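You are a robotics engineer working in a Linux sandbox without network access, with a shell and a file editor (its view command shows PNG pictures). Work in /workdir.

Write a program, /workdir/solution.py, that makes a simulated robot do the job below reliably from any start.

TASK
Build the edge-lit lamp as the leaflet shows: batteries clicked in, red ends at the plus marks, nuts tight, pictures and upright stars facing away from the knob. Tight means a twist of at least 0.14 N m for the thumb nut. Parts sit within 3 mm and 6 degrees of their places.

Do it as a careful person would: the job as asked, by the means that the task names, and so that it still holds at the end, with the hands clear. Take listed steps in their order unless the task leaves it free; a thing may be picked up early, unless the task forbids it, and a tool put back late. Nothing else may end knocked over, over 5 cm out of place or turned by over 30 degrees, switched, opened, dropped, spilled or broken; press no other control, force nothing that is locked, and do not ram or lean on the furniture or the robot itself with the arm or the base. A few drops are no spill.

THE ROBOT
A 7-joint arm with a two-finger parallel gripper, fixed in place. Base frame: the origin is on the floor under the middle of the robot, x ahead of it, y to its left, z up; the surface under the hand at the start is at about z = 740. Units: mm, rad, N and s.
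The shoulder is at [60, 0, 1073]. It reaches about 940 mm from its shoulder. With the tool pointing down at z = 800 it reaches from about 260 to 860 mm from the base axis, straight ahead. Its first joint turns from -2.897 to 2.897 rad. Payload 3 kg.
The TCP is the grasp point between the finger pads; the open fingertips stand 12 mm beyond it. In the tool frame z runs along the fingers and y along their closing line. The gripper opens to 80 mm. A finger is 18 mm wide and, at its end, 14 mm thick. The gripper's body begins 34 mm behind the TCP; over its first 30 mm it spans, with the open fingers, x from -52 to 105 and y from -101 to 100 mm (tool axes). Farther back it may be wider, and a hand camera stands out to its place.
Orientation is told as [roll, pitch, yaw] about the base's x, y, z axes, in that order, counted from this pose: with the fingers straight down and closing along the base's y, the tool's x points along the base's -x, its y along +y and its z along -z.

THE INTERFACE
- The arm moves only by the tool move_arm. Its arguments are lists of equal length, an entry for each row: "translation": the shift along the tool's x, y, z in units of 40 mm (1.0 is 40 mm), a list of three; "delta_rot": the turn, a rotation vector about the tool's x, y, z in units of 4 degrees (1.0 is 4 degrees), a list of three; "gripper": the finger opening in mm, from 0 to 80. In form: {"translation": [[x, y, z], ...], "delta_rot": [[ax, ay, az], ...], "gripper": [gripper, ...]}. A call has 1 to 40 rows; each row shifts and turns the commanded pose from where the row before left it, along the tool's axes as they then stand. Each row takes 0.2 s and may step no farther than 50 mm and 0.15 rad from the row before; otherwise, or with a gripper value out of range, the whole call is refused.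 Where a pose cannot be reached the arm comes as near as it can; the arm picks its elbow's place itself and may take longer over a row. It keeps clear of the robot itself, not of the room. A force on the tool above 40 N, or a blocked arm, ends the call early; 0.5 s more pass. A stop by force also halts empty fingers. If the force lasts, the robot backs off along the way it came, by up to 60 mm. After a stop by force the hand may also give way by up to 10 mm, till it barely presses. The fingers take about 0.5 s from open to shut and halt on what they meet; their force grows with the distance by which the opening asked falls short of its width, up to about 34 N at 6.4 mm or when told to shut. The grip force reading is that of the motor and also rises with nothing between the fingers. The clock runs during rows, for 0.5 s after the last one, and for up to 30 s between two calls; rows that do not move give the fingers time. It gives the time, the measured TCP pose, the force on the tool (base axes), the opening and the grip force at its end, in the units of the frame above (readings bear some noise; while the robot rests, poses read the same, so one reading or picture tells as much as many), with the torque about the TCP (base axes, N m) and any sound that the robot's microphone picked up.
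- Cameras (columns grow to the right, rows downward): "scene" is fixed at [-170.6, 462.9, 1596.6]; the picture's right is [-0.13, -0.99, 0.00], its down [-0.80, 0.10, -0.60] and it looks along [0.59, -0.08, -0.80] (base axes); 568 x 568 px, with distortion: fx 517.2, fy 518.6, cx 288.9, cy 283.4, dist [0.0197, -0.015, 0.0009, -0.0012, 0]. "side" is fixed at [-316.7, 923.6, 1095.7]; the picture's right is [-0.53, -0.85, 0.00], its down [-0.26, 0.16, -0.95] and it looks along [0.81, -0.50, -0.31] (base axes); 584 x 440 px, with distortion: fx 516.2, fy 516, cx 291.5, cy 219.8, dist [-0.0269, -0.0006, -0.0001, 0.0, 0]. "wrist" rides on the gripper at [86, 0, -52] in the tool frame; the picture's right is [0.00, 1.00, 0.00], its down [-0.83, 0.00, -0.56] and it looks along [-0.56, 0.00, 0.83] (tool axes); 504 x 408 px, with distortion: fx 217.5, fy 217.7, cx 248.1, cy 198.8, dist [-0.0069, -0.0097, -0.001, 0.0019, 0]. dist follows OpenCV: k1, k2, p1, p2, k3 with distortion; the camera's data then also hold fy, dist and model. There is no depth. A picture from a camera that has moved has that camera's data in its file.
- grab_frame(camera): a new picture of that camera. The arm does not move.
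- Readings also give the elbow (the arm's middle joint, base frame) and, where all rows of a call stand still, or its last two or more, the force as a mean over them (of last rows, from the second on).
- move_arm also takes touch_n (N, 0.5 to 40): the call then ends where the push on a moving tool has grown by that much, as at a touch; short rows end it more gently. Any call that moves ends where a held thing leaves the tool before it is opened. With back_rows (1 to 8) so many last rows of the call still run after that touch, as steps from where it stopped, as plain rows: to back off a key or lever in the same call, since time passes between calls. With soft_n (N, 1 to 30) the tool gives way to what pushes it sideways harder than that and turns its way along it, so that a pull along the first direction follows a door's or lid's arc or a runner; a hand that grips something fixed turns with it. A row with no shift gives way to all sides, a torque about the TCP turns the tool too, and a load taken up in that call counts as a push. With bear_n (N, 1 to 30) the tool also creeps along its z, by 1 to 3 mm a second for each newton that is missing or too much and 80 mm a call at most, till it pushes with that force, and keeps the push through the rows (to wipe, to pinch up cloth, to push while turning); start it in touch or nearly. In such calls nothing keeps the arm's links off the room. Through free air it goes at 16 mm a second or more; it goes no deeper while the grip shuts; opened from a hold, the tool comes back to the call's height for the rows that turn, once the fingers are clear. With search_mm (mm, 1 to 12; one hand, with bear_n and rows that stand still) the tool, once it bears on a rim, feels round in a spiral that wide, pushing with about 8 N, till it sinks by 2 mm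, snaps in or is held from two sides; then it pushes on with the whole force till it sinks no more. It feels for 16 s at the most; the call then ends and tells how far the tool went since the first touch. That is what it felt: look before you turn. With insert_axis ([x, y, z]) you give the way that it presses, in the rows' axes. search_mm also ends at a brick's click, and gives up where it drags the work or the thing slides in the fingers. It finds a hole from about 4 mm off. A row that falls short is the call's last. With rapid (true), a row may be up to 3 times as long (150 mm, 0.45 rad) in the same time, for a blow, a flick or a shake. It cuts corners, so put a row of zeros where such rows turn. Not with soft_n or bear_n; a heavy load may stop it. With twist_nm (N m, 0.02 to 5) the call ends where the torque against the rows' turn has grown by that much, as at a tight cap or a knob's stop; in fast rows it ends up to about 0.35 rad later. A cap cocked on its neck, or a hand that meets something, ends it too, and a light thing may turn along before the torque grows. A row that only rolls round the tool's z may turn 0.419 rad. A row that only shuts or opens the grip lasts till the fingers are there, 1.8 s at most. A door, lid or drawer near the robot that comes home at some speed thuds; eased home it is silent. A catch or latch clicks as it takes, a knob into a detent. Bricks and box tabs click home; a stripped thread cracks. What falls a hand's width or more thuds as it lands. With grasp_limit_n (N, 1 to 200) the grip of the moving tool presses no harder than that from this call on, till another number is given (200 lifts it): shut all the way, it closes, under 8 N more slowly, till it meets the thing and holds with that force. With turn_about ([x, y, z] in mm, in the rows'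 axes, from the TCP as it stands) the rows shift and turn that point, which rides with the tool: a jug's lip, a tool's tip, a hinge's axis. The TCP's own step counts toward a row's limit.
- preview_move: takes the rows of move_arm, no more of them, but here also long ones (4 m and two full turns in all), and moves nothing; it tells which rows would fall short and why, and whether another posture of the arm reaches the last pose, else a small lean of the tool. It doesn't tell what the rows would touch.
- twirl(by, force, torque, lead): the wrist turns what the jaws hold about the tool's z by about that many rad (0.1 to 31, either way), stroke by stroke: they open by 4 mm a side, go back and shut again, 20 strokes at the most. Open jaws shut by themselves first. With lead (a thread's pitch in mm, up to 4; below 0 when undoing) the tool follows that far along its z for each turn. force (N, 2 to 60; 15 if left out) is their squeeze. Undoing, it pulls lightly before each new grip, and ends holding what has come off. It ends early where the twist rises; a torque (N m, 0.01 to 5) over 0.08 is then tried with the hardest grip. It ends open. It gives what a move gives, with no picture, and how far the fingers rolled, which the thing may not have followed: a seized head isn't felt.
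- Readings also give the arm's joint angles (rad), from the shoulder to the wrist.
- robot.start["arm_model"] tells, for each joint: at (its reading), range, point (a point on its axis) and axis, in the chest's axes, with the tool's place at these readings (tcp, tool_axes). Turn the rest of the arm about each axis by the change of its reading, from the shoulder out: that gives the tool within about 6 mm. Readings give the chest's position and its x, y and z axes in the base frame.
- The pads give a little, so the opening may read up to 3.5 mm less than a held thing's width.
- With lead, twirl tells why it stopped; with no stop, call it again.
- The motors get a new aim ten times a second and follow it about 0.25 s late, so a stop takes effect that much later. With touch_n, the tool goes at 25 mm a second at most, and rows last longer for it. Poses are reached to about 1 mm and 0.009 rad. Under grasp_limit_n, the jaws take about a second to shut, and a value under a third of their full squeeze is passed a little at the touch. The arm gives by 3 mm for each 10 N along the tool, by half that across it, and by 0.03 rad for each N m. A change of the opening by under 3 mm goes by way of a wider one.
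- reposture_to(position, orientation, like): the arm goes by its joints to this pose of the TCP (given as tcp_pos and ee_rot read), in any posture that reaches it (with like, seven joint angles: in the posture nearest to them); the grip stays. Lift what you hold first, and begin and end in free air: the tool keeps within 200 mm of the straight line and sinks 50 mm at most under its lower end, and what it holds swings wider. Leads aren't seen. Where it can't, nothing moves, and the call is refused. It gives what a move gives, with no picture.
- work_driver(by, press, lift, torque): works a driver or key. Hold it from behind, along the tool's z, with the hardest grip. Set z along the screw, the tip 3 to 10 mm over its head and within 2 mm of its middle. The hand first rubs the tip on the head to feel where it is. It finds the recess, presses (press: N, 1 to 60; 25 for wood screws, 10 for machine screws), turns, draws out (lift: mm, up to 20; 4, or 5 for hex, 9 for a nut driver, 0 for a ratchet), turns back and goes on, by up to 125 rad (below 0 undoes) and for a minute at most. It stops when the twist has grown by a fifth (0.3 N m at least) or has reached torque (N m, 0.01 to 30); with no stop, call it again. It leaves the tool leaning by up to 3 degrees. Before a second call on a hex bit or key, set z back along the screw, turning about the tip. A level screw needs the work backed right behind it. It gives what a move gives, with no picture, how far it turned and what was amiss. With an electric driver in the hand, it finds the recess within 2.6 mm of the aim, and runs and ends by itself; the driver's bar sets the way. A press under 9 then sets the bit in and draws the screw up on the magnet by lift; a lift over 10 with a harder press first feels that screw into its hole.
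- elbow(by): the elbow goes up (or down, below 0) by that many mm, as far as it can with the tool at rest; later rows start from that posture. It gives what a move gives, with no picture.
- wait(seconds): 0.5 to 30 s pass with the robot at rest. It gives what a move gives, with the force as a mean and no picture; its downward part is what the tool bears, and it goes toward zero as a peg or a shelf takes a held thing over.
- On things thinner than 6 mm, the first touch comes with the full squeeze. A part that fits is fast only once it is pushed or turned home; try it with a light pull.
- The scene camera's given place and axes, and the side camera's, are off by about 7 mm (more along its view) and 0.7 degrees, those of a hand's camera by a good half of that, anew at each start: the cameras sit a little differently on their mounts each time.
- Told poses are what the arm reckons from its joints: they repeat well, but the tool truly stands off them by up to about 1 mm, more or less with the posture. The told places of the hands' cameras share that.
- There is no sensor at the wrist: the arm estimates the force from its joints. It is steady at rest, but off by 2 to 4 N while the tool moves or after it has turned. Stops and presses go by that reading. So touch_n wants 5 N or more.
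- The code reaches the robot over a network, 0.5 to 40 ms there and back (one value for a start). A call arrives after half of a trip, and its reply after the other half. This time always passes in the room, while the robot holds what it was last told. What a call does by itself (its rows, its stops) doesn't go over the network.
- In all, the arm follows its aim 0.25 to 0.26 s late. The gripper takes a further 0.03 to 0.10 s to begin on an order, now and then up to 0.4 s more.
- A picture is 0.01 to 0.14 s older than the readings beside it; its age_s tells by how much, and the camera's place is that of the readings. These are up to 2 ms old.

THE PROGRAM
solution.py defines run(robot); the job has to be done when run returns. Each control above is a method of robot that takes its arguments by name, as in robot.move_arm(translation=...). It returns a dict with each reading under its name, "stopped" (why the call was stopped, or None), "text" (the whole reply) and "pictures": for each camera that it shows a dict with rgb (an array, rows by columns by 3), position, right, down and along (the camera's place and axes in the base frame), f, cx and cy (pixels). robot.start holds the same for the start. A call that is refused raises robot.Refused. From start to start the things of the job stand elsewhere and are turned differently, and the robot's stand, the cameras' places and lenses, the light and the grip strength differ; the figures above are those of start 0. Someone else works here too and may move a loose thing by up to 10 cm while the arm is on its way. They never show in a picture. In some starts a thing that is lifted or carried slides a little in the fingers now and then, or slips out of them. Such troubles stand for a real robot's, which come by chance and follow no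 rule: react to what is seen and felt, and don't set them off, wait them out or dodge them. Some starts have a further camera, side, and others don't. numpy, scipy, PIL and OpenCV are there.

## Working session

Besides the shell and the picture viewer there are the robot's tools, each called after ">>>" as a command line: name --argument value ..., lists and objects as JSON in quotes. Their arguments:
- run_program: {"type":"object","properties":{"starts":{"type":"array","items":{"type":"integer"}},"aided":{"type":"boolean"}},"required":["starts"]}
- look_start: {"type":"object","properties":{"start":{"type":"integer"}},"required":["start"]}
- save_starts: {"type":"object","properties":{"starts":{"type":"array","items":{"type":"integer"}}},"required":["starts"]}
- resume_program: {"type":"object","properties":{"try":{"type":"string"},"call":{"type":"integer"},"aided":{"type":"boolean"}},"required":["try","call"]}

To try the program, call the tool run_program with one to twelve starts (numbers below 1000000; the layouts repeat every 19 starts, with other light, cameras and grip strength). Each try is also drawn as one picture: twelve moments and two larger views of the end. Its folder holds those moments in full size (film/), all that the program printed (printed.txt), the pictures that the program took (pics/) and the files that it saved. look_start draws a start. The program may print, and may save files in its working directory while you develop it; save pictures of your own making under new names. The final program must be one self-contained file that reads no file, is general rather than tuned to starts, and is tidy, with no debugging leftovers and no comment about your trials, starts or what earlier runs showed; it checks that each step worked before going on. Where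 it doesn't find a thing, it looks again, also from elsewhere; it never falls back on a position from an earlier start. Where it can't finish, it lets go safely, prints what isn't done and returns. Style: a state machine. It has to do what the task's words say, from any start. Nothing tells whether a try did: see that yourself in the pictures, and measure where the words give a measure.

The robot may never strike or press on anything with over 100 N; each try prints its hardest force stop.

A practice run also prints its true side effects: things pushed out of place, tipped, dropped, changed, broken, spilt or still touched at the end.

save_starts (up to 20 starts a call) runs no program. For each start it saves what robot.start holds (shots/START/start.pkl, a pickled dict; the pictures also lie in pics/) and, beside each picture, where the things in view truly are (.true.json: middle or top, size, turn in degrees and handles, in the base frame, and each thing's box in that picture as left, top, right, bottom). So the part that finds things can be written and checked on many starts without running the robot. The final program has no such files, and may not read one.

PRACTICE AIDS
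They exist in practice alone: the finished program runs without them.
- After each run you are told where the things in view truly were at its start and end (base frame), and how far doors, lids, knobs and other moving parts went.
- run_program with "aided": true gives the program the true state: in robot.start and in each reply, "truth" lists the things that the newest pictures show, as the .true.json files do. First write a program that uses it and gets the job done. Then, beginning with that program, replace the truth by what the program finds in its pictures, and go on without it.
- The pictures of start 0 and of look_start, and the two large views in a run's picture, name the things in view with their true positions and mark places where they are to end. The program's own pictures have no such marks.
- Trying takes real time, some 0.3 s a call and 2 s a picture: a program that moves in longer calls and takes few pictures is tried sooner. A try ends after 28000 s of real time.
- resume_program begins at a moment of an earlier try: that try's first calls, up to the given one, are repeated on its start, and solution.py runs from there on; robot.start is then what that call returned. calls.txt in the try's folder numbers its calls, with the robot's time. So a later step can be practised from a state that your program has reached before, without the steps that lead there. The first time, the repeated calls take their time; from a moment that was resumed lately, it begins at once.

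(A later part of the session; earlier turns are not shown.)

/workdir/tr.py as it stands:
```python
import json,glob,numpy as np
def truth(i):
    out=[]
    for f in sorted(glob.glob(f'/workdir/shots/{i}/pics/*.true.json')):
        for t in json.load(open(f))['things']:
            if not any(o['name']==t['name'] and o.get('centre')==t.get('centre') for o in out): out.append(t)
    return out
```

>>> run_program --starts '[59,61,62,63,64,65,66,67,68,76,77,89]'

```text
start 59: the program ran to its end; ended at 1552 s after 539 calls; force stops 0; side effects: none; picture: runs/021_start59/film.png
truly, at the start (base frame, mm): lamp base middle [558.0, 546.0, 769.0], turned -53.0 degrees; green light bar middle [119.0, 637.0, 749.0], turned 132.0 degrees; pink light bar middle [225.0, 608.0, 749.0], turned -28.0 degrees; blue light bar middle [457.0, 456.0, 749.0], turned -32.0 degrees; short panel middle [614.0, 128.0, 763.0], turned -23.0 degrees; short panel middle [632.0, 168.0, 763.0], turned -23.0 degrees; long panel middle [649.0, 209.0, 763.0], turned -23.0 degrees; star panel middle [667.0, 249.0, 763.0], turned -23.0 degrees; green pane middle [684.0, 289.0, 786.0], turned -23.0 degrees; pink pane middle [702.0, 330.0, 805.0], turned -23.0 degrees; blue pane middle [719.0, 370.0, 822.0], turned -23.0 degrees; slotted deck middle [342.0, 720.0, 773.0], turned -55.0 degrees; battery middle [740.0, 455.0, 747.0], turned 150.0 degrees; battery middle [260.0, 476.0, 747.0], turned -66.0 degrees; battery middle [385.0, 399.0, 747.0], turned -128.0 degrees; thumb nut middle [368.0, 446.0, 747.0], turned -64.0 degrees
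truly, at the end (base frame, mm): lamp base middle [493.0, 507.0, 769.0], turned -36.0 degrees; green light bar middle [470.0, 476.0, 760.0], turned 144.0 degrees; pink light bar middle [486.0, 498.0, 760.0], turned 144.0 degrees; blue light bar middle [503.0, 521.0, 760.0], turned 144.0 degrees; short panel middle [412.0, 568.0, 768.0], turned 54.0 degrees; short panel middle [575.0, 447.0, 768.0], turned -126.0 degrees; long panel middle [539.0, 569.0, 768.0], turned -37.0 degrees; star panel middle [448.0, 445.0, 768.0], turned -36.0 degrees; green pane middle [469.0, 476.0, 803.0], turned -36.0 degrees; pink pane middle [486.0, 497.0, 822.0], turned -36.0 degrees; blue pane middle [502.0, 520.0, 839.0], turned -36.0 degrees; slotted deck middle [494.0, 508.0, 798.0], turned -36.0 degrees; battery middle [567.0, 512.0, 762.0], turned -36.0 degrees; battery middle [521.0, 546.0, 762.0], turned -37.0 degrees; battery middle [475.0, 580.0, 762.0], turned -37.0 degrees; thumb nut middle [364.0, 506.0, 797.0], turned 166.0 degrees
PICK: the nut is not where it was
PULL_RACK: the nut can't be reached
The lamp is built.

start 61: the program ran to its end; ended at 1863 s after 732 calls; force stops 0; side effects: none; picture: runs/021_start61/film.png
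truly, at the start (base frame, mm): lamp base middle [409.0, 551.0, 769.0], turned 137.0 degrees; green light bar middle [86.0, 622.0, 749.0], turned -35.0 degrees; pink light bar middle [120.0, 673.0, 749.0], turned -45.0 degrees; blue light bar middle [74.0, 562.0, 749.0], turned -45.0 degrees; short panel middle [526.0, 222.0, 763.0], turned -42.0 degrees; short panel middle [555.0, 255.0, 763.0], turned -42.0 degrees; long panel middle [585.0, 287.0, 763.0], turned -42.0 degrees; star panel middle [614.0, 320.0, 763.0], turned -42.0 degrees; green pane middle [644.0, 352.0, 786.0], turned -42.0 degrees; pink pane middle [674.0, 385.0, 805.0], turned -42.0 degrees; blue pane middle [703.0, 418.0, 822.0], turned -42.0 degrees; slotted deck middle [232.0, 752.0, 773.0], turned -34.0 degrees; battery middle [540.0, 456.0, 747.0], turned -167.0 degrees; battery middle [428.0, 217.0, 747.0], turned 140.0 degrees; battery middle [356.0, 236.0, 747.0], turned 173.0 degrees; thumb nut middle [212.0, 556.0, 747.0], turned -163.0 degrees
truly, at the end (base frame, mm): lamp base middle [420.0, 565.0, 769.0], turned 133.0 degrees; green light bar middle [449.0, 592.0, 760.0], turned 133.0 degrees; pink light bar middle [429.0, 573.0, 760.0], turned -47.0 degrees; blue light bar middle [408.0, 554.0, 762.0], turned -47.0 degrees; short panel middle [489.0, 490.0, 768.0], turned -137.0 degrees; short panel middle [350.0, 640.0, 768.0], turned -137.0 degrees; long panel middle [364.0, 513.0, 768.0], turned -47.0 degrees; star panel middle [476.0, 618.0, 768.0], turned 133.0 degrees; green pane middle [448.0, 593.0, 803.0], turned 133.0 degrees; pink pane middle [431.0, 575.0, 822.0], turned 133.0 degrees; blue pane middle [418.0, 563.0, 838.0], turned 133.0 degrees; slotted deck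 middle [420.0, 565.0, 798.0], turned 133.0 degrees; battery middle [346.0, 574.0, 762.0], turned 133.0 degrees; battery middle [385.0, 532.0, 762.0], turned 133.0 degrees; battery middle [424.0, 490.0, 762.0], turned 133.0 degrees; thumb nut middle [407.0, 694.0, 797.0], turned -51.0 degrees
PICK: the fingers met something on the way down to the pink pane
PICK: the pink pane was not gripped
PICK: the fingers met something on the way down to the pink pane
PICK: the pink pane was not gripped
PICK: the pink pane was not gripped
PICK: the pink pane was not gripped
PICK: the pink pane was not gripped
PICK: the pink pane was not gripped
PICK: the pink pane was not gripped
PICK: the pink pane was not gripped
PICK: the pink pane was not gripped
PICK: the pink pane was not gripped
PICK: the pink pane was not gripped
Not done: pink pane, green pane

start 62: the program ran to its end; ended at 1489 s after 518 calls; force stops 0; side effects: none; picture: runs/021_start62/film.png
truly, at the start (base frame, mm): lamp base middle [580.0, 474.0, 769.0], turned -45.0 degrees; green light bar middle [264.0, 566.0, 749.0], turned -41.0 degrees; pink light bar middle [347.0, 469.0, 749.0], turned 38.0 degrees; blue light bar middle [329.0, 609.0, 749.0], turned 139.0 degrees; short panel middle [618.0, 199.0, 763.0], turned -55.0 degrees; short panel middle [654.0, 224.0, 763.0], turned -55.0 degrees; long panel middle [690.0, 249.0, 763.0], turned -55.0 degrees; star panel middle [726.0, 275.0, 763.0], turned -55.0 degrees; green pane middle [761.0, 300.0, 786.0], turned -55.0 degrees; pink pane middle [797.0, 326.0, 805.0], turned -55.0 degrees; blue pane middle [833.0, 351.0, 822.0], turned -55.0 degrees; slotted deck middle [420.0, 730.0, 773.0], turned -61.0 degrees;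 battery middle [493.0, 366.0, 747.0], turned 154.0 degrees; battery middle [704.0, 538.0, 747.0], turned 174.0 degrees; battery middle [361.0, 384.0, 747.0], turned -56.0 degrees; thumb nut middle [239.0, 503.0, 747.0], turned 108.0 degrees
truly, at the end (base frame, mm): lamp base middle [555.0, 481.0, 769.0], turned -45.0 degrees; green light bar middle [527.0, 452.0, 760.0], turned -45.0 degrees; pink light bar middle [547.0, 473.0, 760.0], turned -45.0 degrees; blue light bar middle [566.0, 492.0, 760.0], turned -45.0 degrees; short panel middle [483.0, 552.0, 768.0], turned 46.0 degrees; short panel middle [627.0, 409.0, 768.0], turned 46.0 degrees; long panel middle [609.0, 536.0, 768.0], turned -44.0 degrees; star panel middle [501.0, 426.0, 768.0], turned -44.0 degrees; green pane middle [526.0, 452.0, 803.0], turned -45.0 degrees; pink pane middle [545.0, 470.0, 822.0], turned -45.0 degrees; blue pane middle [567.0, 492.0, 839.0], turned -45.0 degrees; slotted deck middle [555.0, 481.0, 798.0], turned -45.0 degrees; battery middle [588.0, 515.0, 762.0], turned -45.0 degrees; battery middle [629.0, 475.0, 762.0], turned -44.0 degrees; battery middle [547.0, 555.0, 762.0], turned -45.0 degrees; thumb nut middle [683.0, 464.0, 797.0], turned 42.0 degrees
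The lamp is built.

start 63: the program ran to its end; ended at 1425 s after 593 calls; force stops 0; side effects: none; picture: runs/021_start63/film.png
truly, at the start (base frame, mm): lamp base middle [216.0, 688.0, 769.0], turned -22.0 degrees; green light bar middle [-63.0, 504.0, 749.0], turned 6.0 degrees; pink light bar middle [69.0, 440.0, 749.0], turned -17.0 degrees; blue light bar middle [-120.0, 442.0, 749.0], turned -178.0 degrees; short panel middle [469.0, 480.0, 763.0], turned -3.0 degrees; short panel middle [472.0, 524.0, 763.0], turned -3.0 degrees; long panel middle [474.0, 567.0, 763.0], turned -3.0 degrees; star panel middle [477.0, 611.0, 763.0], turned -3.0 degrees; green pane middle [479.0, 655.0, 786.0], turned -3.0 degrees; pink pane middle [481.0, 699.0, 805.0], turned -3.0 degrees; blue pane middle [484.0, 743.0, 822.0], turned -3.0 degrees; slotted deck middle [-79.0, 723.0, 773.0], turned 0.0 degrees; battery middle [352.0, 403.0, 747.0], turned 158.0 degrees; battery middle [-15.0, 584.0, 747.0], turned -96.0 degrees; battery middle [53.0, 579.0, 747.0], turned -108.0 degrees; thumb nut middle [156.0, 414.0, 747.0], turned -15.0 degrees
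truly, at the end (base frame, mm): lamp base middle [188.0, 648.0, 769.0], turned -28.0 degrees; green light bar middle [169.0, 613.0, 760.0], turned 152.0 degrees; pink light bar middle [182.0, 637.0, 760.0], turned 152.0 degrees; blue light bar middle [195.0, 662.0, 760.0], turned 152.0 degrees; short panel middle [97.0, 695.0, 768.0], turned 62.0 degrees; short panel middle [278.0, 600.0, 768.0], turned 62.0 degrees; long panel middle [223.0, 716.0, 768.0], turned -27.0 degrees; star panel middle [152.0, 580.0, 768.0], turned -28.0 degrees; green pane middle [479.0, 655.0, 786.0], turned -3.0 degrees; pink pane middle [481.0, 699.0, 805.0], turned -3.0 degrees; blue pane middle [484.0, 743.0, 822.0], turned -3.0 degrees; slotted deck middle [188.0, 648.0, 798.0], turned -28.0 degrees; battery middle [260.0, 664.0, 762.0], turned -27.0 degrees; battery middle [159.0, 717.0, 762.0], turned -28.0 degrees; battery middle [209.0, 691.0, 762.0], turned -28.0 degrees; thumb nut middle [18.0, 615.0, 751.0], turned 115.0 degrees
PICK: the blue bar slipped out of the fingers
PICK: the nut slipped out of the fingers
TIGHTEN: the nut did not get tight
REGRIP_NUT: the nut was not gripped
REGRIP_NUT: the nut was not gripped
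REGRIP_NUT: the nut was not gripped
REGRIP_NUT: the nut was not gripped
REGRIP_NUT: the nut was not gripped
REGRIP_NUT: the nut was not gripped
REGRIP_NUT: the nut was not gripped
REGRIP_NUT: the nut was not gripped
REGRIP_NUT: the nut was not gripped
REGRIP_NUT: the nut was not gripped
REGRIP_NUT: the nut was not gripped
REGRIP_NUT: the nut was not gripped
Not done: nut, blue pane, pink pane, green pane

start 64: the program ran to its end; ended at 1757 s after 620 calls; force stops 0; side effects: none; picture: runs/021_start64/film.png
truly, at the start (base frame, mm): lamp base middle [561.0, 531.0, 769.0], turned 141.0 degrees; green light bar middle [184.0, 641.0, 749.0], turned 139.0 degrees; pink light bar middle [568.0, 702.0, 749.0], turned 135.0 degrees; blue light bar middle [282.0, 552.0, 749.0], turned -75.0 degrees; short panel middle [606.0, 203.0, 763.0], turned -43.0 degrees; short panel middle [636.0, 235.0, 763.0], turned -43.0 degrees; long panel middle [666.0, 267.0, 763.0], turned -43.0 degrees; star panel middle [696.0, 299.0, 763.0], turned -43.0 degrees; green pane middle [726.0, 331.0, 786.0], turned -43.0 degrees; pink pane middle [756.0, 363.0, 805.0], turned -43.0 degrees; blue pane middle [786.0, 395.0, 822.0], turned -43.0 degrees; slotted deck middle [349.0, 705.0, 773.0], turned -53.0 degrees; battery middle [575.0, 156.0, 747.0], turned -76.0 degrees; battery middle [822.0, 293.0, 747.0], turned -153.0 degrees; battery middle [696.0, 428.0, 747.0], turned -118.0 degrees; thumb nut middle [364.0, 448.0, 747.0], turned -110.0 degrees
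truly, at the end (base frame, mm): lamp base middle [489.0, 509.0, 769.0], turned 48.0 degrees; green light bar middle [519.0, 483.0, 760.0], turned -132.0 degrees; pink light bar middle [498.0, 501.0, 760.0], turned 48.0 degrees; blue light bar middle [477.0, 520.0, 760.0], turned -132.0 degrees; short panel middle [421.0, 433.0, 768.0], turned 138.0 degrees; short panel middle [556.0, 586.0, 768.0], turned 138.0 degrees; long panel middle [431.0, 560.0, 768.0], turned -132.0 degrees; star panel middle [546.0, 458.0, 768.0], turned 48.0 degrees; green pane middle [519.0, 482.0, 803.0], turned 48.0 degrees; pink pane middle [498.0, 502.0, 822.0], turned 48.0 degrees; blue pane middle [478.0, 520.0, 839.0], turned 48.0 degrees; slotted deck middle [489.0, 510.0, 798.0], turned 48.0 degrees; battery middle [415.0, 498.0, 762.0], turned 48.0 degrees; battery middle [490.0, 583.0, 762.0], turned 49.0 degrees; battery middle [452.0, 541.0, 762.0], turned 48.0 degrees; thumb nut middle [499.0, 638.0, 797.0], turned -83.0 degrees
FIT: the pink bar did not go in
FIT: the pink bar did not go in
FIT: the pink bar did not go in
The lamp is built.

start 65: the program ran to its end; ended at 1347 s after 637 calls; force stops 1, the hardest at 40 N; side effects: none; picture: runs/021_start65/film.png
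truly, at the start (base frame, mm): lamp base middle [528.0, 546.0, 769.0], turned -49.0 degrees; green light bar middle [222.0, 622.0, 749.0], turned -20.0 degrees; pink light bar middle [388.0, 627.0, 749.0], turned -137.0 degrees; blue light bar middle [155.0, 529.0, 749.0], turned -56.0 degrees; short panel middle [549.0, 209.0, 763.0], turned -48.0 degrees; short panel middle [581.0, 239.0, 763.0], turned -48.0 degrees; long panel middle [614.0, 268.0, 763.0], turned -48.0 degrees; star panel middle [646.0, 298.0, 763.0], turned -48.0 degrees; green pane middle [679.0, 328.0, 786.0], turned -48.0 degrees; pink pane middle [711.0, 357.0, 805.0], turned -48.0 degrees; blue pane middle [744.0, 387.0, 822.0], turned -48.0 degrees; slotted deck middle [324.0, 782.0, 773.0], turned -53.0 degrees; battery middle [365.0, 345.0, 747.0], turned -168.0 degrees; battery middle [437.0, 292.0, 752.0], turned 144.0 degrees; battery middle [392.0, 402.0, 747.0], turned 124.0 degrees; thumb nut middle [351.0, 472.0, 747.0], turned -116.0 degrees
truly, at the end (base frame, mm): lamp base middle [469.0, 540.0, 769.0], turned -37.0 degrees; green light bar middle [445.0, 508.0, 760.0], turned -37.0 degrees; pink light bar middle [461.0, 531.0, 760.0], turned 143.0 degrees; blue light bar middle [478.0, 553.0, 760.0], turned 143.0 degrees; short panel middle [387.0, 601.0, 768.0], turned 53.0 degrees; short panel middle [550.0, 479.0, 768.0], turned 53.0 degrees; long panel middle [515.0, 602.0, 768.0], turned -37.0 degrees; star panel middle [423.0, 479.0, 768.0], turned -37.0 degrees; green pane middle [679.0, 328.0, 786.0], turned -48.0 degrees; pink pane middle [711.0, 357.0, 805.0], turned -48.0 degrees; blue pane middle [744.0, 387.0, 822.0], turned -48.0 degrees; slotted deck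 middle [469.0, 540.0, 799.0], turned -37.0 degrees; battery middle [451.0, 613.0, 762.0], turned -37.0 degrees; battery middle [543.0, 545.0, 762.0], turned -37.0 degrees; battery middle [497.0, 579.0, 762.0], turned -36.0 degrees; thumb nut middle [351.0, 472.0, 747.0], turned -116.0 degrees
PICK: the battery was not gripped
SURVEY: no deck was found
FIT: the nut slipped out of the fingers
FIT: the nut did not go in
FIT: the nut did not go in
FIT: the nut did not go in
FIT: the nut did not go in
FIT: the nut did not go in
FIT: the nut did not go in
FIT: the nut did not go in
FIT: the nut did not go in
FIT: the nut did not go in
FIT: the nut did not go in
FIT: the nut did not go in
FIT: the nut did not go in
FIT: the nut did not go in
Not done: nut, nut, blue pane, pink pane, green pane

start 66: the program ran to its end; ended at 1441 s after 493 calls; force stops 1, the hardest at 40 N; side effects: none; picture: runs/021_start66/film.png
truly, at the start (base frame, mm): lamp base middle [549.0, 487.0, 769.0], turned -41.0 degrees; green light bar middle [295.0, 557.0, 749.0], turned -72.0 degrees; pink light bar middle [100.0, 552.0, 749.0], turned 133.0 degrees; blue light bar middle [175.0, 596.0, 749.0], turned -171.0 degrees; short panel middle [633.0, 179.0, 763.0], turned -40.0 degrees; short panel middle [661.0, 213.0, 763.0], turned -40.0 degrees; long panel middle [689.0, 246.0, 763.0], turned -40.0 degrees; star panel middle [718.0, 280.0, 763.0], turned -40.0 degrees; green pane middle [746.0, 314.0, 786.0], turned -40.0 degrees; pink pane middle [774.0, 347.0, 805.0], turned -40.0 degrees; blue pane middle [803.0, 381.0, 822.0], turned -40.0 degrees; slotted deck middle [352.0, 724.0, 773.0], turned -55.0 degrees; battery middle [393.0, 439.0,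 747.0], turned 130.0 degrees; battery middle [498.0, 243.0, 747.0], turned 24.0 degrees; battery middle [369.0, 316.0, 747.0], turned -150.0 degrees; thumb nut middle [207.0, 455.0, 747.0], turned 24.0 degrees
truly, at the end (base frame, mm): lamp base middle [520.0, 501.0, 769.0], turned -39.0 degrees; green light bar middle [495.0, 470.0, 760.0], turned -39.0 degrees; pink light bar middle [512.0, 492.0, 760.0], turned -39.0 degrees; blue light bar middle [530.0, 513.0, 760.0], turned 141.0 degrees; short panel middle [442.0, 566.0, 768.0], turned 51.0 degrees; short panel middle [598.0, 436.0, 768.0], turned 51.0 degrees; long panel middle [569.0, 560.0, 768.0], turned -39.0 degrees; star panel middle [471.0, 441.0, 768.0], turned -39.0 degrees; green pane middle [496.0, 469.0, 803.0], turned -39.0 degrees; pink pane middle [514.0, 491.0, 822.0], turned -39.0 degrees; blue pane middle [531.0, 515.0, 839.0], turned -39.0 degrees; slotted deck middle [521.0, 501.0, 798.0], turned -39.0 degrees; battery middle [594.0, 502.0, 763.0], turned -39.0 degrees; battery middle [506.0, 575.0, 762.0], turned -40.0 degrees; battery middle [550.0, 538.0, 762.0], turned -39.0 degrees; thumb nut middle [490.0, 626.0, 797.0], turned -49.0 degrees
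The lamp is built.

start 67: the program ran to its end; ended at 1449 s after 574 calls; force stops 2, the hardest at 40 N; side effects: none; picture: runs/021_start67/film.png
truly, at the start (base frame, mm): lamp base middle [590.0, 570.0, 769.0], turned -63.0 degrees; green light bar middle [305.0, 610.0, 749.0], turned -51.0 degrees; pink light bar middle [415.0, 523.0, 749.0], turned 139.0 degrees; blue light bar middle [213.0, 599.0, 749.0], turned 132.0 degrees; short panel middle [656.0, 202.0, 763.0], turned -34.0 degrees; short panel middle [681.0, 238.0, 763.0], turned -34.0 degrees; long panel middle [705.0, 274.0, 763.0], turned -34.0 degrees; star panel middle [730.0, 311.0, 763.0], turned -34.0 degrees; green pane middle [755.0, 347.0, 786.0], turned -34.0 degrees; pink pane middle [780.0, 383.0, 805.0], turned -34.0 degrees; blue pane middle [805.0, 419.0, 822.0], turned -34.0 degrees; slotted deck middle [350.0, 756.0, 773.0], turned -53.0 degrees; battery middle [555.0, 394.0, 747.0], turned 117.0 degrees; battery middle [572.0, 324.0, 747.0], turned 56.0 degrees; battery middle [583.0, 189.0, 747.0], turned 131.0 degrees; thumb nut middle [403.0, 444.0, 747.0], turned -82.0 degrees
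truly, at the end (base frame, mm): lamp base middle [500.0, 515.0, 769.0], turned -44.0 degrees; green light bar middle [472.0, 486.0, 760.0], turned 136.0 degrees; pink light bar middle [491.0, 506.0, 760.0], turned -44.0 degrees; blue light bar middle [511.0, 527.0, 760.0], turned -44.0 degrees; short panel middle [427.0, 585.0, 768.0], turned 46.0 degrees; short panel middle [574.0, 445.0, 768.0], turned 46.0 degrees; long panel middle [553.0, 571.0, 768.0], turned -44.0 degrees; star panel middle [447.0, 459.0, 768.0], turned -44.0 degrees; green pane middle [674.0, 230.0, 786.0], turned -30.0 degrees; pink pane middle [696.0, 267.0, 805.0], turned -30.0 degrees; blue pane middle [718.0, 305.0, 822.0], turned -30.0 degrees; slotted deck middle [500.0, 514.0, 798.0], turned -44.0 degrees; battery middle [491.0, 590.0, 762.0], turned -44.0 degrees; battery middle [574.0, 511.0, 762.0], turned -44.0 degrees; battery middle [533.0, 550.0, 762.0], turned -44.0 degrees; thumb nut middle [403.0, 444.0, 747.0], turned -82.0 degrees
PICK: the nut is not where it was
TIGHTEN: the nut did not get tight
PULL_RACK: the nut can't be reached
PULL_RACK: the nut can't be reached
PULL_RACK: the nut can't be reached
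PULL_RACK: the nut can't be reached
PULL_RACK: the nut can't be reached
PULL_RACK: the nut can't be reached
PULL_RACK: the nut can't be reached
PULL_RACK: the nut can't be reached
PULL_RACK: the nut can't be reached
PULL_RACK: the nut can't be reached
PULL_RACK: the nut can't be reached
PULL_RACK: the nut can't be reached
PULL_RACK: the nut can't be reached
Not done: nut, blue pane, pink pane, green pane

start 68: the program ran to its end; ended at 1474 s after 503 calls; force stops 0; side effects: none; picture: runs/021_start68/film.png
truly, at the start (base frame, mm): lamp base middle [503.0, 480.0, 769.0], turned -48.0 degrees; green light bar middle [190.0, 586.0, 749.0], turned -49.0 degrees; pink light bar middle [244.0, 593.0, 749.0], turned -36.0 degrees; blue light bar middle [138.0, 552.0, 749.0], turned -58.0 degrees; short panel middle [539.0, 187.0, 763.0], turned -51.0 degrees; short panel middle [573.0, 215.0, 763.0], turned -51.0 degrees; long panel middle [607.0, 243.0, 763.0], turned -51.0 degrees; star panel middle [641.0, 271.0, 763.0], turned -51.0 degrees; green pane middle [675.0, 299.0, 786.0], turned -51.0 degrees; pink pane middle [709.0, 327.0, 805.0], turned -51.0 degrees; blue pane middle [743.0, 354.0, 822.0], turned -51.0 degrees; slotted deck middle [307.0, 716.0, 773.0], turned -42.0 degrees; battery middle [448.0, 208.0, 747.0], turned 26.0 degrees; battery middle [331.0, 425.0, 747.0], turned -5.0 degrees; battery middle [612.0, 376.0, 747.0], turned 78.0 degrees; thumb nut middle [311.0, 525.0, 747.0], turned 171.0 degrees
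truly, at the end (base frame, mm): lamp base middle [472.0, 491.0, 769.0], turned -36.0 degrees; green light bar middle [449.0, 459.0, 760.0], turned -36.0 degrees; pink light bar middle [465.0, 481.0, 760.0], turned 144.0 degrees; blue light bar middle [481.0, 504.0, 760.0], turned 144.0 degrees; short panel middle [390.0, 551.0, 768.0], turned 54.0 degrees; short panel middle [554.0, 431.0, 768.0], turned 54.0 degrees; long panel middle [518.0, 554.0, 768.0], turned -36.0 degrees; star panel middle [427.0, 429.0, 768.0], turned -36.0 degrees; green pane middle [447.0, 459.0, 803.0], turned -36.0 degrees; pink pane middle [465.0, 484.0, 822.0], turned -36.0 degrees; blue pane middle [481.0, 504.0, 839.0], turned -36.0 degrees; slotted deck middle [472.0, 491.0, 798.0], turned -36.0 degrees; battery middle [454.0, 564.0, 762.0], turned -36.0 degrees; battery middle [500.0, 530.0, 762.0], turned -36.0 degrees; battery middle [546.0, 497.0, 762.0], turned -36.0 degrees; thumb nut middle [509.0, 367.0, 797.0], turned 105.0 degrees
PICK: the battery is not where it was
The lamp is built.

start 76: the program ran to its end; ended at 1487 s after 508 calls; force stops 0; side effects: none; picture: runs/021_start76/film.png
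truly, at the start (base frame, mm): lamp base middle [530.0, 468.0, 769.0], turned -43.0 degrees; green light bar middle [279.0, 586.0, 749.0], turned -151.0 degrees; pink light bar middle [114.0, 657.0, 749.0], turned 20.0 degrees; blue light bar middle [173.0, 541.0, 749.0], turned -42.0 degrees; short panel middle [574.0, 217.0, 763.0], turned -61.0 degrees; short panel middle [613.0, 238.0, 763.0], turned -61.0 degrees; long panel middle [652.0, 259.0, 763.0], turned -61.0 degrees; star panel middle [690.0, 280.0, 763.0], turned -61.0 degrees; green pane middle [729.0, 301.0, 786.0], turned -61.0 degrees; pink pane middle [767.0, 322.0, 805.0], turned -61.0 degrees; blue pane middle [806.0, 344.0, 822.0], turned -61.0 degrees; slotted deck middle [350.0, 715.0, 773.0], turned -34.0 degrees; battery middle [417.0, 397.0, 747.0], turned 148.0 degrees; battery middle [270.0, 373.0, 747.0], turned -49.0 degrees; battery middle [717.0, 484.0, 747.0], turned 140.0 degrees; thumb nut middle [357.0, 401.0, 747.0], turned 145.0 degrees
truly, at the end (base frame, mm): lamp base middle [526.0, 460.0, 769.0], turned -42.0 degrees; green light bar middle [500.0, 430.0, 760.0], turned -42.0 degrees; pink light bar middle [518.0, 451.0, 760.0], turned -42.0 degrees; blue light bar middle [537.0, 471.0, 760.0], turned 138.0 degrees; short panel middle [451.0, 528.0, 768.0], turned 48.0 degrees; short panel middle [602.0, 392.0, 768.0], turned 48.0 degrees; long panel middle [578.0, 517.0, 768.0], turned -42.0 degrees; star panel middle [475.0, 403.0, 768.0], turned -42.0 degrees; green pane middle [500.0, 430.0, 803.0], turned -42.0 degrees; pink pane middle [519.0, 450.0, 822.0], turned -42.0 degrees; blue pane middle [536.0, 470.0, 839.0], turned -42.0 degrees; slotted deck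 middle [527.0, 459.0, 798.0], turned -42.0 degrees; battery middle [516.0, 534.0, 762.0], turned -42.0 degrees; battery middle [558.0, 496.0, 762.0], turned -42.0 degrees; battery middle [600.0, 458.0, 762.0], turned -42.0 degrees; thumb nut middle [655.0, 449.0, 797.0], turned 69.0 degrees
The lamp is built.

start 77: the program ran to its end; ended at 1603 s after 573 calls; force stops 0; side effects: none; picture: runs/021_start77/film.png
truly, at the start (base frame, mm): lamp base middle [606.0, 522.0, 769.0], turned -58.0 degrees; green light bar middle [273.0, 570.0, 749.0], turned -47.0 degrees; pink light bar middle [313.0, 579.0, 749.0], turned 138.0 degrees; blue light bar middle [232.0, 549.0, 749.0], turned -55.0 degrees; short panel middle [679.0, 143.0, 763.0], turned -33.0 degrees; short panel middle [703.0, 179.0, 763.0], turned -33.0 degrees; long panel middle [727.0, 216.0, 763.0], turned -33.0 degrees; star panel middle [751.0, 253.0, 763.0], turned -33.0 degrees; green pane middle [776.0, 290.0, 786.0], turned -33.0 degrees; pink pane middle [800.0, 326.0, 805.0], turned -33.0 degrees; blue pane middle [824.0, 363.0, 822.0], turned -33.0 degrees; slotted deck middle [383.0, 706.0, 773.0], turned -45.0 degrees; battery middle [479.0, 447.0, 747.0], turned -33.0 degrees; battery middle [581.0, 238.0, 747.0], turned 68.0 degrees; battery middle [515.0, 385.0, 747.0], turned 100.0 degrees; thumb nut middle [395.0, 498.0, 747.0], turned -98.0 degrees
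truly, at the end (base frame, mm): lamp base middle [541.0, 493.0, 769.0], turned -42.0 degrees; green light bar middle [514.0, 464.0, 760.0], turned -42.0 degrees; pink light bar middle [533.0, 485.0, 760.0], turned -42.0 degrees; blue light bar middle [551.0, 505.0, 760.0], turned 138.0 degrees; short panel middle [465.0, 561.0, 768.0], turned 48.0 degrees; short panel middle [617.0, 425.0, 768.0], turned 48.0 degrees; long panel middle [592.0, 551.0, 768.0], turned -42.0 degrees; star panel middle [489.0, 437.0, 768.0], turned -42.0 degrees; green pane middle [514.0, 463.0, 803.0], turned -42.0 degrees; pink pane middle [534.0, 484.0, 822.0], turned -42.0 degrees; blue pane middle [551.0, 506.0, 839.0], turned -42.0 degrees; slotted deck middle [541.0, 493.0, 798.0], turned -42.0 degrees; battery middle [530.0, 568.0, 762.0], turned -42.0 degrees; battery middle [615.0, 492.0, 762.0], turned -41.0 degrees; battery middle [572.0, 530.0, 762.0], turned -42.0 degrees; thumb nut middle [566.0, 367.0, 797.0], turned -163.0 degrees
FIT: the long panel did not go in
FIT: the long panel did not go in
FIT: the long panel did not go in
FIT: the long panel did not go in
FIT: the long panel did not go in
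The lamp is built.

start 89: the program ran to its end; ended at 1575 s after 532 calls; force stops 0; side effects: none; picture: runs/021_start89/film.png
truly, at the start (base frame, mm): lamp base middle [559.0, 559.0, 769.0], turned 124.0 degrees; green light bar middle [208.0, 640.0, 749.0], turned -38.0 degrees; pink light bar middle [290.0, 652.0, 749.0], turned -40.0 degrees; blue light bar middle [214.0, 545.0, 749.0], turned -27.0 degrees; short panel middle [649.0, 284.0, 763.0], turned -45.0 degrees; short panel middle [679.0, 316.0, 763.0], turned -45.0 degrees; long panel middle [710.0, 347.0, 763.0], turned -45.0 degrees; star panel middle [741.0, 378.0, 763.0], turned -45.0 degrees; green pane middle [772.0, 410.0, 786.0], turned -45.0 degrees; pink pane middle [803.0, 441.0, 805.0], turned -45.0 degrees; blue pane middle [834.0, 472.0, 822.0], turned -45.0 degrees; slotted deck middle [352.0, 759.0, 773.0], turned -47.0 degrees; battery middle [371.0, 385.0, 747.0], turned 138.0 degrees; battery middle [341.0, 549.0, 747.0], turned 53.0 degrees; battery middle [549.0, 266.0, 747.0], turned 13.0 degrees; thumb nut middle [327.0, 477.0, 747.0], turned -14.0 degrees
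truly, at the end (base frame, mm): lamp base middle [534.0, 503.0, 769.0], turned 129.0 degrees; green light bar middle [564.0, 528.0, 760.0], turned 128.0 degrees; pink light bar middle [543.0, 511.0, 760.0], turned -52.0 degrees; blue light bar middle [522.0, 493.0, 760.0], turned -51.0 degrees; short panel middle [597.0, 424.0, 768.0], turned -141.0 degrees; short panel middle [470.0, 583.0, 768.0], turned -142.0 degrees; long panel middle [474.0, 455.0, 768.0], turned -51.0 degrees; star panel middle [594.0, 551.0, 768.0], turned 129.0 degrees; green pane middle [567.0, 529.0, 803.0], turned 129.0 degrees; pink pane middle [545.0, 511.0, 822.0], turned 128.0 degrees; blue pane middle [524.0, 495.0, 839.0], turned 129.0 degrees; slotted deck middle [534.0, 504.0, 798.0], turned 129.0 degrees; battery middle [532.0, 428.0, 762.0], turned 129.0 degrees; battery middle [497.0, 473.0, 762.0], turned 129.0 degrees; battery middle [461.0, 517.0, 762.0], turned 129.0 degrees; thumb nut middle [408.0, 535.0, 797.0], turned 85.0 degrees
PICK: the blue pane is not where it was
The lamp is built.
```

```bash
cd /workdir && cp -r src src_021 && cat dev/n.sh dev/raw.sh && grep -n "SETBACK\|^STEP" runs/021_start61/log.txt | cut -c1-170 | head -40
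```

```text
#!/bin/bash
# n.sh START FROM TO [RUN]: notes only
/workdir/dev/raw.sh "$@" | awk '/^ [0-9]+ /{n=$1; if ($0 !~ /@|stop/) next} {print n":"$0}' | sed 's/ skew.*//; s/\. / /g; s/  */ /g' | cut -c1-120
#!/bin/bash
# raw.sh START FROM TO [RUN]: every call, short
d=$(ls -d /workdir/runs/${4:-*}_start$1 | tail -1)
awk -v a=$2 -v b=$3 '{ if ($1 ~ /^[0-9]+$/) n=$1; if (n>=a && n<=b) print }' $d/log.txt | grep -v 'STATE\|^  state\|RAW\|^found' | sed "s/, /,/g; s/{}//; s/  */ /g; s/the force on the tool changed by as much.*/TOUCH/; s/'//g; s/{grasp_limit_n: 200.0}/GRIP/; s/ T\[[^]]*\]//; s/: /:/g; s/ t[0-9.]* / /; s/move/m/; s/{touch_n:/{/; s/stopped in row/@/" | sed "s/stops so far.*//" | cut -c1-150
44:STEP 0 pink bar  cost 0.2 grip [-14.   0.  20.] [ 0.  0. -1.] -1.0 skew [0. 0. 0.]
77:STEP 1 blue bar  cost 0.1 grip [ 0.  0. 22.] [ 0.  0. -1.] -1.0 skew [0. 0. 0.]
111:STEP 2 green bar  cost 0.1 grip [ 0.  0. 22.] [ 0.  0. -1.] -1.0 skew [0. 0. 0.]
145:STEP 3 battery  cost 1.5 grip [0. 0. 5.] [ 0.  0. -1.] 1.0 skew [0. 0. 0.]
189:STEP 4 battery  cost 0.4 grip [0. 0. 5.] [ 0.  0. -1.] -1.0 skew [0. 0. 0.]
222:STEP 5 battery  cost 3.5 grip [6. 0. 6.] [-0.2   0.   -0.98] -1.0 skew [0. 0. 0.]
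255:STEP 6 long panel  cost 1.2 grip [57.  0. 30.] [-0.43  0.   -0.9 ] 0.9 skew [0. 0. 0.]
288:STEP 7 left panel  cost 0.0 grip [ 0.  0. 27.] [ 0.  0. -1.] -1.0 skew [0. 0. 0.]
322:STEP 8 right panel  cost 0.0 grip [ 0.  0. 27.] [ 0.  0. -1.] -1.0 skew [0. 0. 0.]
368:STEP 9 star panel  cost 1.7 grip [-76.   0.  29.] [ 0.3   0.   -0.96] -1.0 skew [0. 0. 0.]
402:STEP 10 deck  cost 0.5 grip [ 0. 52. 21.] [ 0.    0.2  -0.98] 0.0 skew [0. 0. 0.]
435:STEP 11 nut  cost 0.0 grip [ 0.  0. 15.] [ 0.  0. -1.] -1.0 skew [0. 0. 0.]
477:STEP 12 nut  cost 0.0 grip [ 0.  0. 15.] [ 0.  0. -1.] -1.0 skew [0. 0. 0.]
520:STEP 13 nut  cost 0.0 grip [ 0.  0. 15.] [ 0.  0. -1.] -0.9 skew [0. 0. 0.]
563:STEP 14 nut  cost 0.0 grip [ 0.  0. 15.] [ 0.  0. -1.] -1.0 skew [0. 0. 0.]
608:STEP 15 blue pane  cost 0.0 grip [  0.   0. 142.] [ 0.  0. -1.] -1.0 skew [0. 0. 0.]
652:STEP 16 pink pane  cost 0.6 grip [ 21.   0. 109.] [-0.3   0.   -0.96] -1.0 skew [0. 0. 0.]
800:STEP 17 green pane  cost 2.5 grip [-50.   0.  74.] [ 0.81 -0.   -0.58] 0.6 skew [0. 0. 0.]
857:STEP 16 pink pane  cost 3.8 grip [55.  0. 83.] [-0.91  0.   -0.41] -0.4 skew [0. 0. 0.]
866:SETBACK the fingers met something on the way down to the pink pane
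888:STEP 16 pink pane  cost 3.8 grip [55.  0. 83.] [-0.91  0.   -0.41] -0.4 skew [0. 0. 0.]
897:SETBACK the pink pane was not gripped
919:STEP 16 pink pane  cost 3.8 grip [55.  0. 83.] [-0.91  0.   -0.41] -0.4 skew [0. 0. 0.]
928:SETBACK the fingers met something on the way down to the pink pane
950:STEP 16 pink pane  cost 3.8 grip [55.  0. 83.] [-0.91  0.   -0.41] -0.4 skew [0. 0. 0.]
959:SETBACK the pink pane was not gripped
981:STEP 16 pink pane  cost 3.8 grip [55.  0. 83.] [-0.91  0.   -0.41] -0.4 skew [0. 0. 0.]
990:SETBACK the pink pane was not gripped
1012:STEP 16 pink pane  cost 3.8 grip [55.  0. 83.] [-0.91  0.   -0.41] -0.4 skew [0. 0. 0.]
1021:SETBACK the pink pane was not gripped
1043:STEP 16 pink pane  cost 3.8 grip [55.  0. 83.] [-0.91  0.   -0.41] -0.4 skew [0. 0. 0.]
1052:SETBACK the pink pane was not gripped
1074:STEP 16 pink pane  cost 3.8 grip [55.  0. 83.] [-0.91  0.   -0.41] -0.4 skew [0. 0. 0.]
1083:SETBACK the pink pane was not gripped
1105:STEP 16 pink pane  cost 3.8 grip [55.  0. 83.] [-0.91  0.   -0.41] -0.4 skew [0. 0. 0.]
1114:SETBACK the pink pane was not gripped
1136:STEP 16 pink pane  cost 3.8 grip [55.  0. 83.] [-0.91  0.   -0.41] -0.4 skew [0. 0. 0.]
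1145:SETBACK the pink pane was not gripped
1167:STEP 16 pink pane  cost 3.8 grip [55.  0. 83.] [-0.91  0.   -0.41] -0.4 skew [0. 0. 0.]
1176:SETBACK the pink pane was not gripped
```

```bash
cd /workdir && dev/n.sh 61 44 112 021; echo ......; dev/n.sh 61 480 700 021 | grep -v "seen\|rolled"
```

```text
49: seen base [ 0.2 0.5 0.3 -0.5 0.6 0.2] 0.98
49: held [-0.4 0.3 -0.4 1.1 -0.8 0.7] 0.91
51: entered [ 0 -0.1 0.2 1.1 4.2 -0.5]
52: short -0.2
58: seen base [ 0.1 0 -0.2 -0.1 0 -1.5] 0.98
58: SEATED pink bar [ 0 -1.2 -3 4.9 -1.5 0 ] 0.95
58:STEP 1 blue bar cost 0.1 grip [ 0 0 22.] [ 0 0 -1.] -1.0
61: seen blue bar [ 0.4 0.3 -0.5 0.5 -1.4 -2.5] 0.98
69: seen base [-0.1 0.2 0.3 -0.6 -1 -0.6] 0.96
69: held [-0.6 0.2 0.6 0.9 -0.9 1.4] 0.96
71: entered [-0.7 -0.2 0.7 -3.1 -1.1 0.2]
72: short -1.2
79: seen base [ 0.1 -3.4 -0.1 -0.1 -0.1 -3.6] 0.98
79: SEATED blue bar [ 0 -0.2 0.4 6.7 0 0.6] 0.96
79:STEP 2 green bar cost 0.1 grip [ 0 0 22.] [ 0 0 -1.] -1.0
82: seen green bar [ 0.6 0.8 -0.6 0.6 -1.5 -0.1] 0.96
90: seen base [ 0.3 -0.1 0.2 -0.1 0.2 -0.7] 0.87
90: held [-0.5 0.2 0.4 -0.3 -4.7 1.8] 0.94
92: entered [-1.2 -0.1 0.9 4.7 3.8 -1.1]
93: short -1.0
100: seen base [-0.3 0.6 -0.1 -0.1 0.1 0.9] 0.97
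100: SEATED green bar [-0.1 0.5 -2.3 -4.4 -0.7 -0.1] 0.96
100:STEP 3 battery cost 1.5 grip [0 0 5.] [ 0 0 -1.] 1.0
103: seen battery [-0.2 -0.3 0 -0 0.4 -2.9] 0.83
111: seen base [-0.3 -0.6 0.4 -0 0.4 -0.6] 0.84
111: held [-0.2 0.1 0.1 -0.2 2.6 -0.5] 0.42
111: slid [-1.9 0.1 1 -0.1 -6.9 -0.2] 0.44
......
485: SEATED nut [-0.1 -0.1 0.3 0.4 -3.2 0 ] 0.55
485: SEATED nut [-0.2 0.4 -0.1 -1 -8.5 -0 ] 0.56
485: SEATED nut [ 0.2 0.2 0.7 -0.2 8.3 0 ] 0.59
485: SEATED nut [ 0.2 -0.1 1.4 0.6 3.7 0 ] 0.65
485: SEATED blue pane [ 0 -0.5 -0.1 -28.3 0.5 1.5] 0.23
485: SEATED pink pane [ 0 -0 0.3 -0.7 -9.6 -0.4] 0.17
485: SEATED green pane [ 0.7 -0.6 -0.9 -2.5 10.5 -3.6] 0.99
490: 490 m 12 {10} [407.1,586.7,921.4] [0.009,0.016,-2.346] F[-0.2,1.6,1.3] g0.0/24.2 @ 6:TOUCH
491: PROUD pink pane 28.89550308061905
491:STEP 16 pink pane cost 3.8 grip [55 0 83.] [-0.91 0 -0.41] -0.4
497: 497 m 7 {8.0} [378.7,606.1,900.0] [-0.019,1.15,2.345] F[-2.0,-0.3,0.8] g13.1/0.0 @ 3:TOUCH
498: 498 m 15 {8.0} [378.7,607.0,899.1] [-0.019,1.149,2.346] F[-1.6,1.2,2.2] g13.1/0.4 @ 5:TOUCH
498:SETBACK the fingers met something on the way down to the pink pane
509: 509 m 12 {10} [405.0,585.6,920.8] [0.005,0.014,-2.349] F[-0.7,0.7,3.4] g0.0/24.3 @ 5:TOUCH
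510: PROUD pink pane 28.295503080619255
510:STEP 16 pink pane cost 3.8 grip [55 0 83.] [-0.91 0 -0.41] -0.4
517:SETBACK the pink pane was not gripped
528: 528 m 12 {10} [407.4,587.1,921.0] [0.007,0.014,-2.35] F[0.0,1.0,2.9] g0.0/22.3 @ 6:TOUCH
529: PROUD pink pane 28.495503080619415
529:STEP 16 pink pane cost 3.8 grip [55 0 83.] [-0.91 0 -0.41] -0.4
535: 535 m 7 {8.0} [378.9,607.6,898.6] [-0.016,1.145,2.342] F[-0.5,0.5,0.9] g13.1/0.4 @ 3:TOUCH
536: 536 m 14 {8.0} [378.4,608.6,897.3] [-0.016,1.145,2.342] F[-0.8,0.7,1.7] g13.1/0.4 @ 5:TOUCH
536:SETBACK the fingers met something on the way down to the pink pane
547: 547 m 12 {10} [406.3,587.7,920.3] [0.007,0.014,-2.349] F[0.4,0.4,4.9] g0.0/24.0 @ 6:TOUCH
548: PROUD pink pane 27.795503080619483
548:STEP 16 pink pane cost 3.8 grip [55 0 83.] [-0.91 0 -0.41] -0.4
555:SETBACK the pink pane was not gripped
566: 566 m 12 {10} [406.1,587.3,920.6] [0.007,0.014,-2.354] F[-0.5,1.6,3.8] g0.0/24.2 @ 6:TOUCH
567: PROUD pink pane 28.09550308061955
567:STEP 16 pink pane cost 3.8 grip [55 0 83.] [-0.91 0 -0.41] -0.4
574:SETBACK the pink pane was not gripped
585: 585 m 12 {10} [406.0,587.6,920.3] [0.009,0.017,-2.353] F[-0.6,0.7,2.4] g0.0/24.3 @ 6:TOUCH
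586: PROUD pink pane 27.795503080619824
586:STEP 16 pink pane cost 3.8 grip [55 0 83.] [-0.91 0 -0.41] -0.4
593:SETBACK the pink pane was not gripped
604: 604 m 12 {10} [407.5,588.2,920.6] [0.007,0.016,-2.358] F[-0.2,-0.3,4.5] g0.0/21.4 @ 6:TOUCH
605: PROUD pink pane 28.095503080619892
605:STEP 16 pink pane cost 3.8 grip [55 0 83.] [-0.91 0 -0.41] -0.4
612:SETBACK the pink pane was not gripped
623: 623 m 12 {10} [407.4,589.2,920.3] [0.004,0.016,-2.358] F[1.0,1.5,4.5] g0.0/24.7 @ 6:TOUCH
624: PROUD pink pane 27.795503080620165
624:STEP 16 pink pane cost 3.8 grip [55 0 83.] [-0.91 0 -0.41] -0.4
631:SETBACK the pink pane was not gripped
642: 642 m 12 {10} [408.8,589.1,919.5] [0.007,0.017,-2.356] F[-0.6,-0.9,4.6] g0.0/24.1 @ 6:TOUCH
643: PROUD pink pane 26.99550308062021
643:STEP 16 pink pane cost 3.8 grip [55 0 83.] [-0.91 0 -0.41] -0.4
650:SETBACK the pink pane was not gripped
661: 661 m 12 {10} [409.3,590.1,919.3] [0.007,0.017,-2.363] F[-1.6,0.8,1.3] g0.0/23.6 @ 6:TOUCH
662: PROUD pink pane 26.795503080620392
662:STEP 16 pink pane cost 3.8 grip [55 0 83.] [-0.91 0 -0.41] -0.4
669:SETBACK the pink pane was not gripped
680: 680 m 12 {10} [411.0,590.7,919.3] [0.007,0.017,-2.364] F[-0.1,0.8,1.6] g0.0/22.2 @ 7:TOUCH
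681: PROUD pink pane 26.795503080620392
681:STEP 16 pink pane cost 3.8 grip [55 0 83.] [-0.91 0 -0.41] -0.4
688:SETBACK the pink pane was not gripped
699: 699 m 12 {10} [410.4,591.8,918.7] [0.008,0.019,-2.366] F[-0.6,-0.2,2.9] g0.0/23.8 @ 6:TOUCH
700: PROUD pink pane 26.195503080620483
700:STEP 16 pink pane cost 3.9 grip [55 0 83.] [-0.91 0 -0.41] -0.4
```

```bash
cd /workdir && cat dev/dv.py; ls runs/021_start61 | head -20; ls runs/021_start61/v*.pkl | tr '\n' ' ' | sed 's#runs/021_start61/##g' | cut -c1-600
```

```text
import sys,glob,time,os; sys.path[:0]=['/workdir','/workdir/dev']
for f in sorted(glob.glob('/workdir/src/[a-z]_*.py')): exec(compile(open(f).read(),f,'exec'))
from geo import load,save,tile,gam
from tr import truth
np.set_printoptions(precision=2,suppress=True,linewidth=200)
KINDS=make_kinds(); CH=Chain(load('/workdir/shots/0/start.pkl'))
def pics(d): return sorted(glob.glob(f'/workdir/runs/{d}/v*.pkl'))
def V(f,mount=None):
    if isinstance(f,tuple): f=f'/workdir/runs/{f[0]}/v{f[1]:04d}.pkl'
    c=load(f); v=View(c,c['tcp'],c['gap'],c['mount'] if mount is None else mount); v.c=c; b=Bench(CH)
    known={'base':b.base,'rack':b.rack,'mat':b.mat,'battens':b.battens,**KINDS}
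    v.bodies=[(known[n].postures[q] if q else known[n]).at(p) for (n,p),q in zip(c['bodies'],c.get('quarters',[0]*99))]
    v.held=c['held'] and KINDS[c['held'][0]].at(v.tool@c['held'][1]); return v
def img(v,s=1.5,bodies=(),g=.75,crop=None,lab=''):
    im=cv2.resize(gam(np.clip(v.rgb*190,0,255),g),None,fx=s,fy=s,interpolation=cv2.INTER_CUBIC)
    for b in bodies:
        e=Edges(v,b,[o for o in [*v.bodies,v.held] if o and o.name!=b.name],2)
        if not len(e.points): continue
        T=inv(v.pose)@b.pose
        for p,m in zip(v.pixels(apply(T,e.points)),e.misfit(T)): cv2.circle(im,tuple(int(x) for x in((p+.5)*s*16-8)),10,(0,255,0) if abs(m)<.6 else (255,0,0),-1,cv2.LINE_AA,4)
    if crop: im=im[int(crop[1]*s):int(crop[3]*s),int(crop[0]*s):int(crop[2]*s)]
    im=np.ascontiguousarray(im); cv2.putText(im,lab,(3,14),0,.5,(255,255,0),1); return im
def out(ims,n=3,f='a'): save(f'/workdir/pics/{f}.png',tile(ims,n))
def six(a,b): return offset(a,b)*[1,1,1,1e3,1e3,1e3]
def note(*a): pass
exec((lambda s:s[s.index('def restore_bench'):s.index('def restore(')])(open('/workdir/dev/hooks.py').read()))
def qi(p): return [q.solids for q in p.postures].index(p.solids) if p.postures else 0
calls.txt
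film
film.png
log.txt
pics
printed.txt
s0038.pkl
s0058.pkl
s0079.pkl
s0100.pkl
s0119.pkl
s0125.pkl
s0145.pkl
s0164.pkl
s0184.pkl
s0204.pkl
s0224.pkl
s0230.pkl
s0250.pkl
s0270.pkl
v0004.pkl v0007.pkl v0010.pkl v0013.pkl v0016.pkl v0019.pkl v0022.pkl v0029.pkl v0032.pkl v0035.pkl v0038.pkl v0041.pkl v0049.pkl v0058.pkl v0061.pkl v0069.pkl v0079.pkl v0082.pkl v0090.pkl v0100.pkl v0103.pkl v0111.pkl v0119.pkl v0122.pkl v0129.pkl v0137.pkl v0145.pkl v0148.pkl v0156.pkl v0164.pkl v0167.pkl v0175.pkl v0184.pkl v0187.pkl v0195.pkl v0204.pkl v0207.pkl v0215.pkl v0224.pkl v0227.pkl v0233.pkl v0241.pkl v0250.pkl v0253.pkl v0261.pkl v0270.pkl v0273.pkl v0281.pkl v0293.pkl v0296.pkl v0304.pkl v0316.pkl v0319.pkl v0327.pkl v0339.pkl v0342.pkl v0350.pkl v0362.pkl v0365.pkl v0373.pkl 
```

```bash
cd /workdir && dev/n.sh 61 368 486 021 | grep -v "seen\|rolled\|SEATED nut"; dev/raw.sh 61 100 100 021; ls runs/021_start61/v0[34]*.pkl | tail -22 | tr '\n' ' ' | sed 's#runs/021_start61/##g'
```

```text
375: level 0.4
378: held [-0.3 0.3 0 1.5 -1 3.8] 0.84
380: entered [ 0.6 0.3 1.4 -3.5 1 4.1]
381: 381 m 15 {8.0} [400.2,544.3,905.2] [0.003,0.0,2.36] F[-0.6,-0.6,1.6] g3.7/30.9 @ 15:TOUCH
381: short 0.1
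387: SEATED blue pane [-0.6 0.3 -1.1 27.9 -5.3 -3.6] 0.98
387:STEP 16 pink pane cost 0.6 grip [ 21 0 109.] [-0.3 0 -0.96] -1.0
400: level 0.1
403: held [-2.1 0.2 0.1 -2.7 -5.1 3.6] 0.94
405: entered [ 0.6 0.1 0.7 0.8 0.7 -2.2]
406: short -3.0
412: SEATED blue pane [ -0.1 -1.6 0.5 -71.2 -4.5 1.4] 0.82
412: SEATED pink pane [-0.3 0.9 -1.9 52.5 -1 0 ] 0.93
419: STRAIGHT blue pane 0.5955030806188688
422: SEATED blue pane [ -0.2 -0.9 -5.7 -58.1 -24.9 4.1] 0.65
422: SEATED pink pane [-0.2 0.4 -1.1 45 -3.6 -1.4] 0.9
429: STRAIGHT pink pane 0.19550308061900523
432: SEATED blue pane [ -0.1 -1.4 0.2 -60.6 -7.5 0.7] 0.79
432: SEATED pink pane [ 0.1 -0.2 -0.7 -4.2 -8 -2.6] 1.0
439: STRAIGHT blue pane 0.49550308061895976
442: SEATED blue pane [ 0.2 0.7 0.8 -33.8 -5.5 -3.9] 1.0
442: SEATED pink pane [ 0.1 -0.2 -0.6 -4.9 -10.7 -3.4] 0.99
449: STRAIGHT blue pane 0.6955030806191189
452: SEATED blue pane [-0.6 0.1 -1.6 20.6 -6 -2.2] 0.95
452: SEATED pink pane [ 0.1 -0.2 -0.8 -5.1 -7.7 -2.7] 0.97
458: PROUD blue pane 0.6955030806191189
458:STEP 17 green pane cost 2.5 grip [-50 0 74.] [ 0.81 -0 -0.58] 0.6
473: 473 m 9 {14} [480.3,557.5,863.6] [-0.07,0.95,-0.839] F[-0.3,-1.1,1.6] g3.7/30.9 @ 9:TOUCH
473: level 0.5
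476: held [ 0.4 0.1 0.2 -0.9 0.1 6.2] 0.83
478: entered [0.6 0.1 1.5 1.8 1.8 0 ]
479: short -2.5
485: SEATED blue pane [ 0 -0.5 -0.1 -28.3 0.5 1.5] 0.23
485: SEATED pink pane [ 0 -0 0.3 -0.7 -9.6 -0.4] 0.17
485: SEATED green pane [ 0.7 -0.6 -0.9 -2.5 10.5 -3.6] 0.99
 100 picture
 seen base [-0.3 0.6 -0.1 -0.1 0.1 0.9] 0.97
 SEATED green bar [-0.1 0.5 -2.3 -4.4 -0.7 -0.1] 0.96
STEP 3 battery cost 1.5 grip [0. 0. 5.] [ 0. 0. -1.] 1.0 skew [0. 0. 0.]
v0373.pkl v0378.pkl v0387.pkl v0390.pkl v0398.pkl v0403.pkl v0412.pkl v0415.pkl v0422.pkl v0425.pkl v0432.pkl v0435.pkl v0442.pkl v0445.pkl v0452.pkl v0455.pkl v0462.pkl v0471.pkl v0476.pkl v0485.pkl v0488.pkl v0495.pkl 
```

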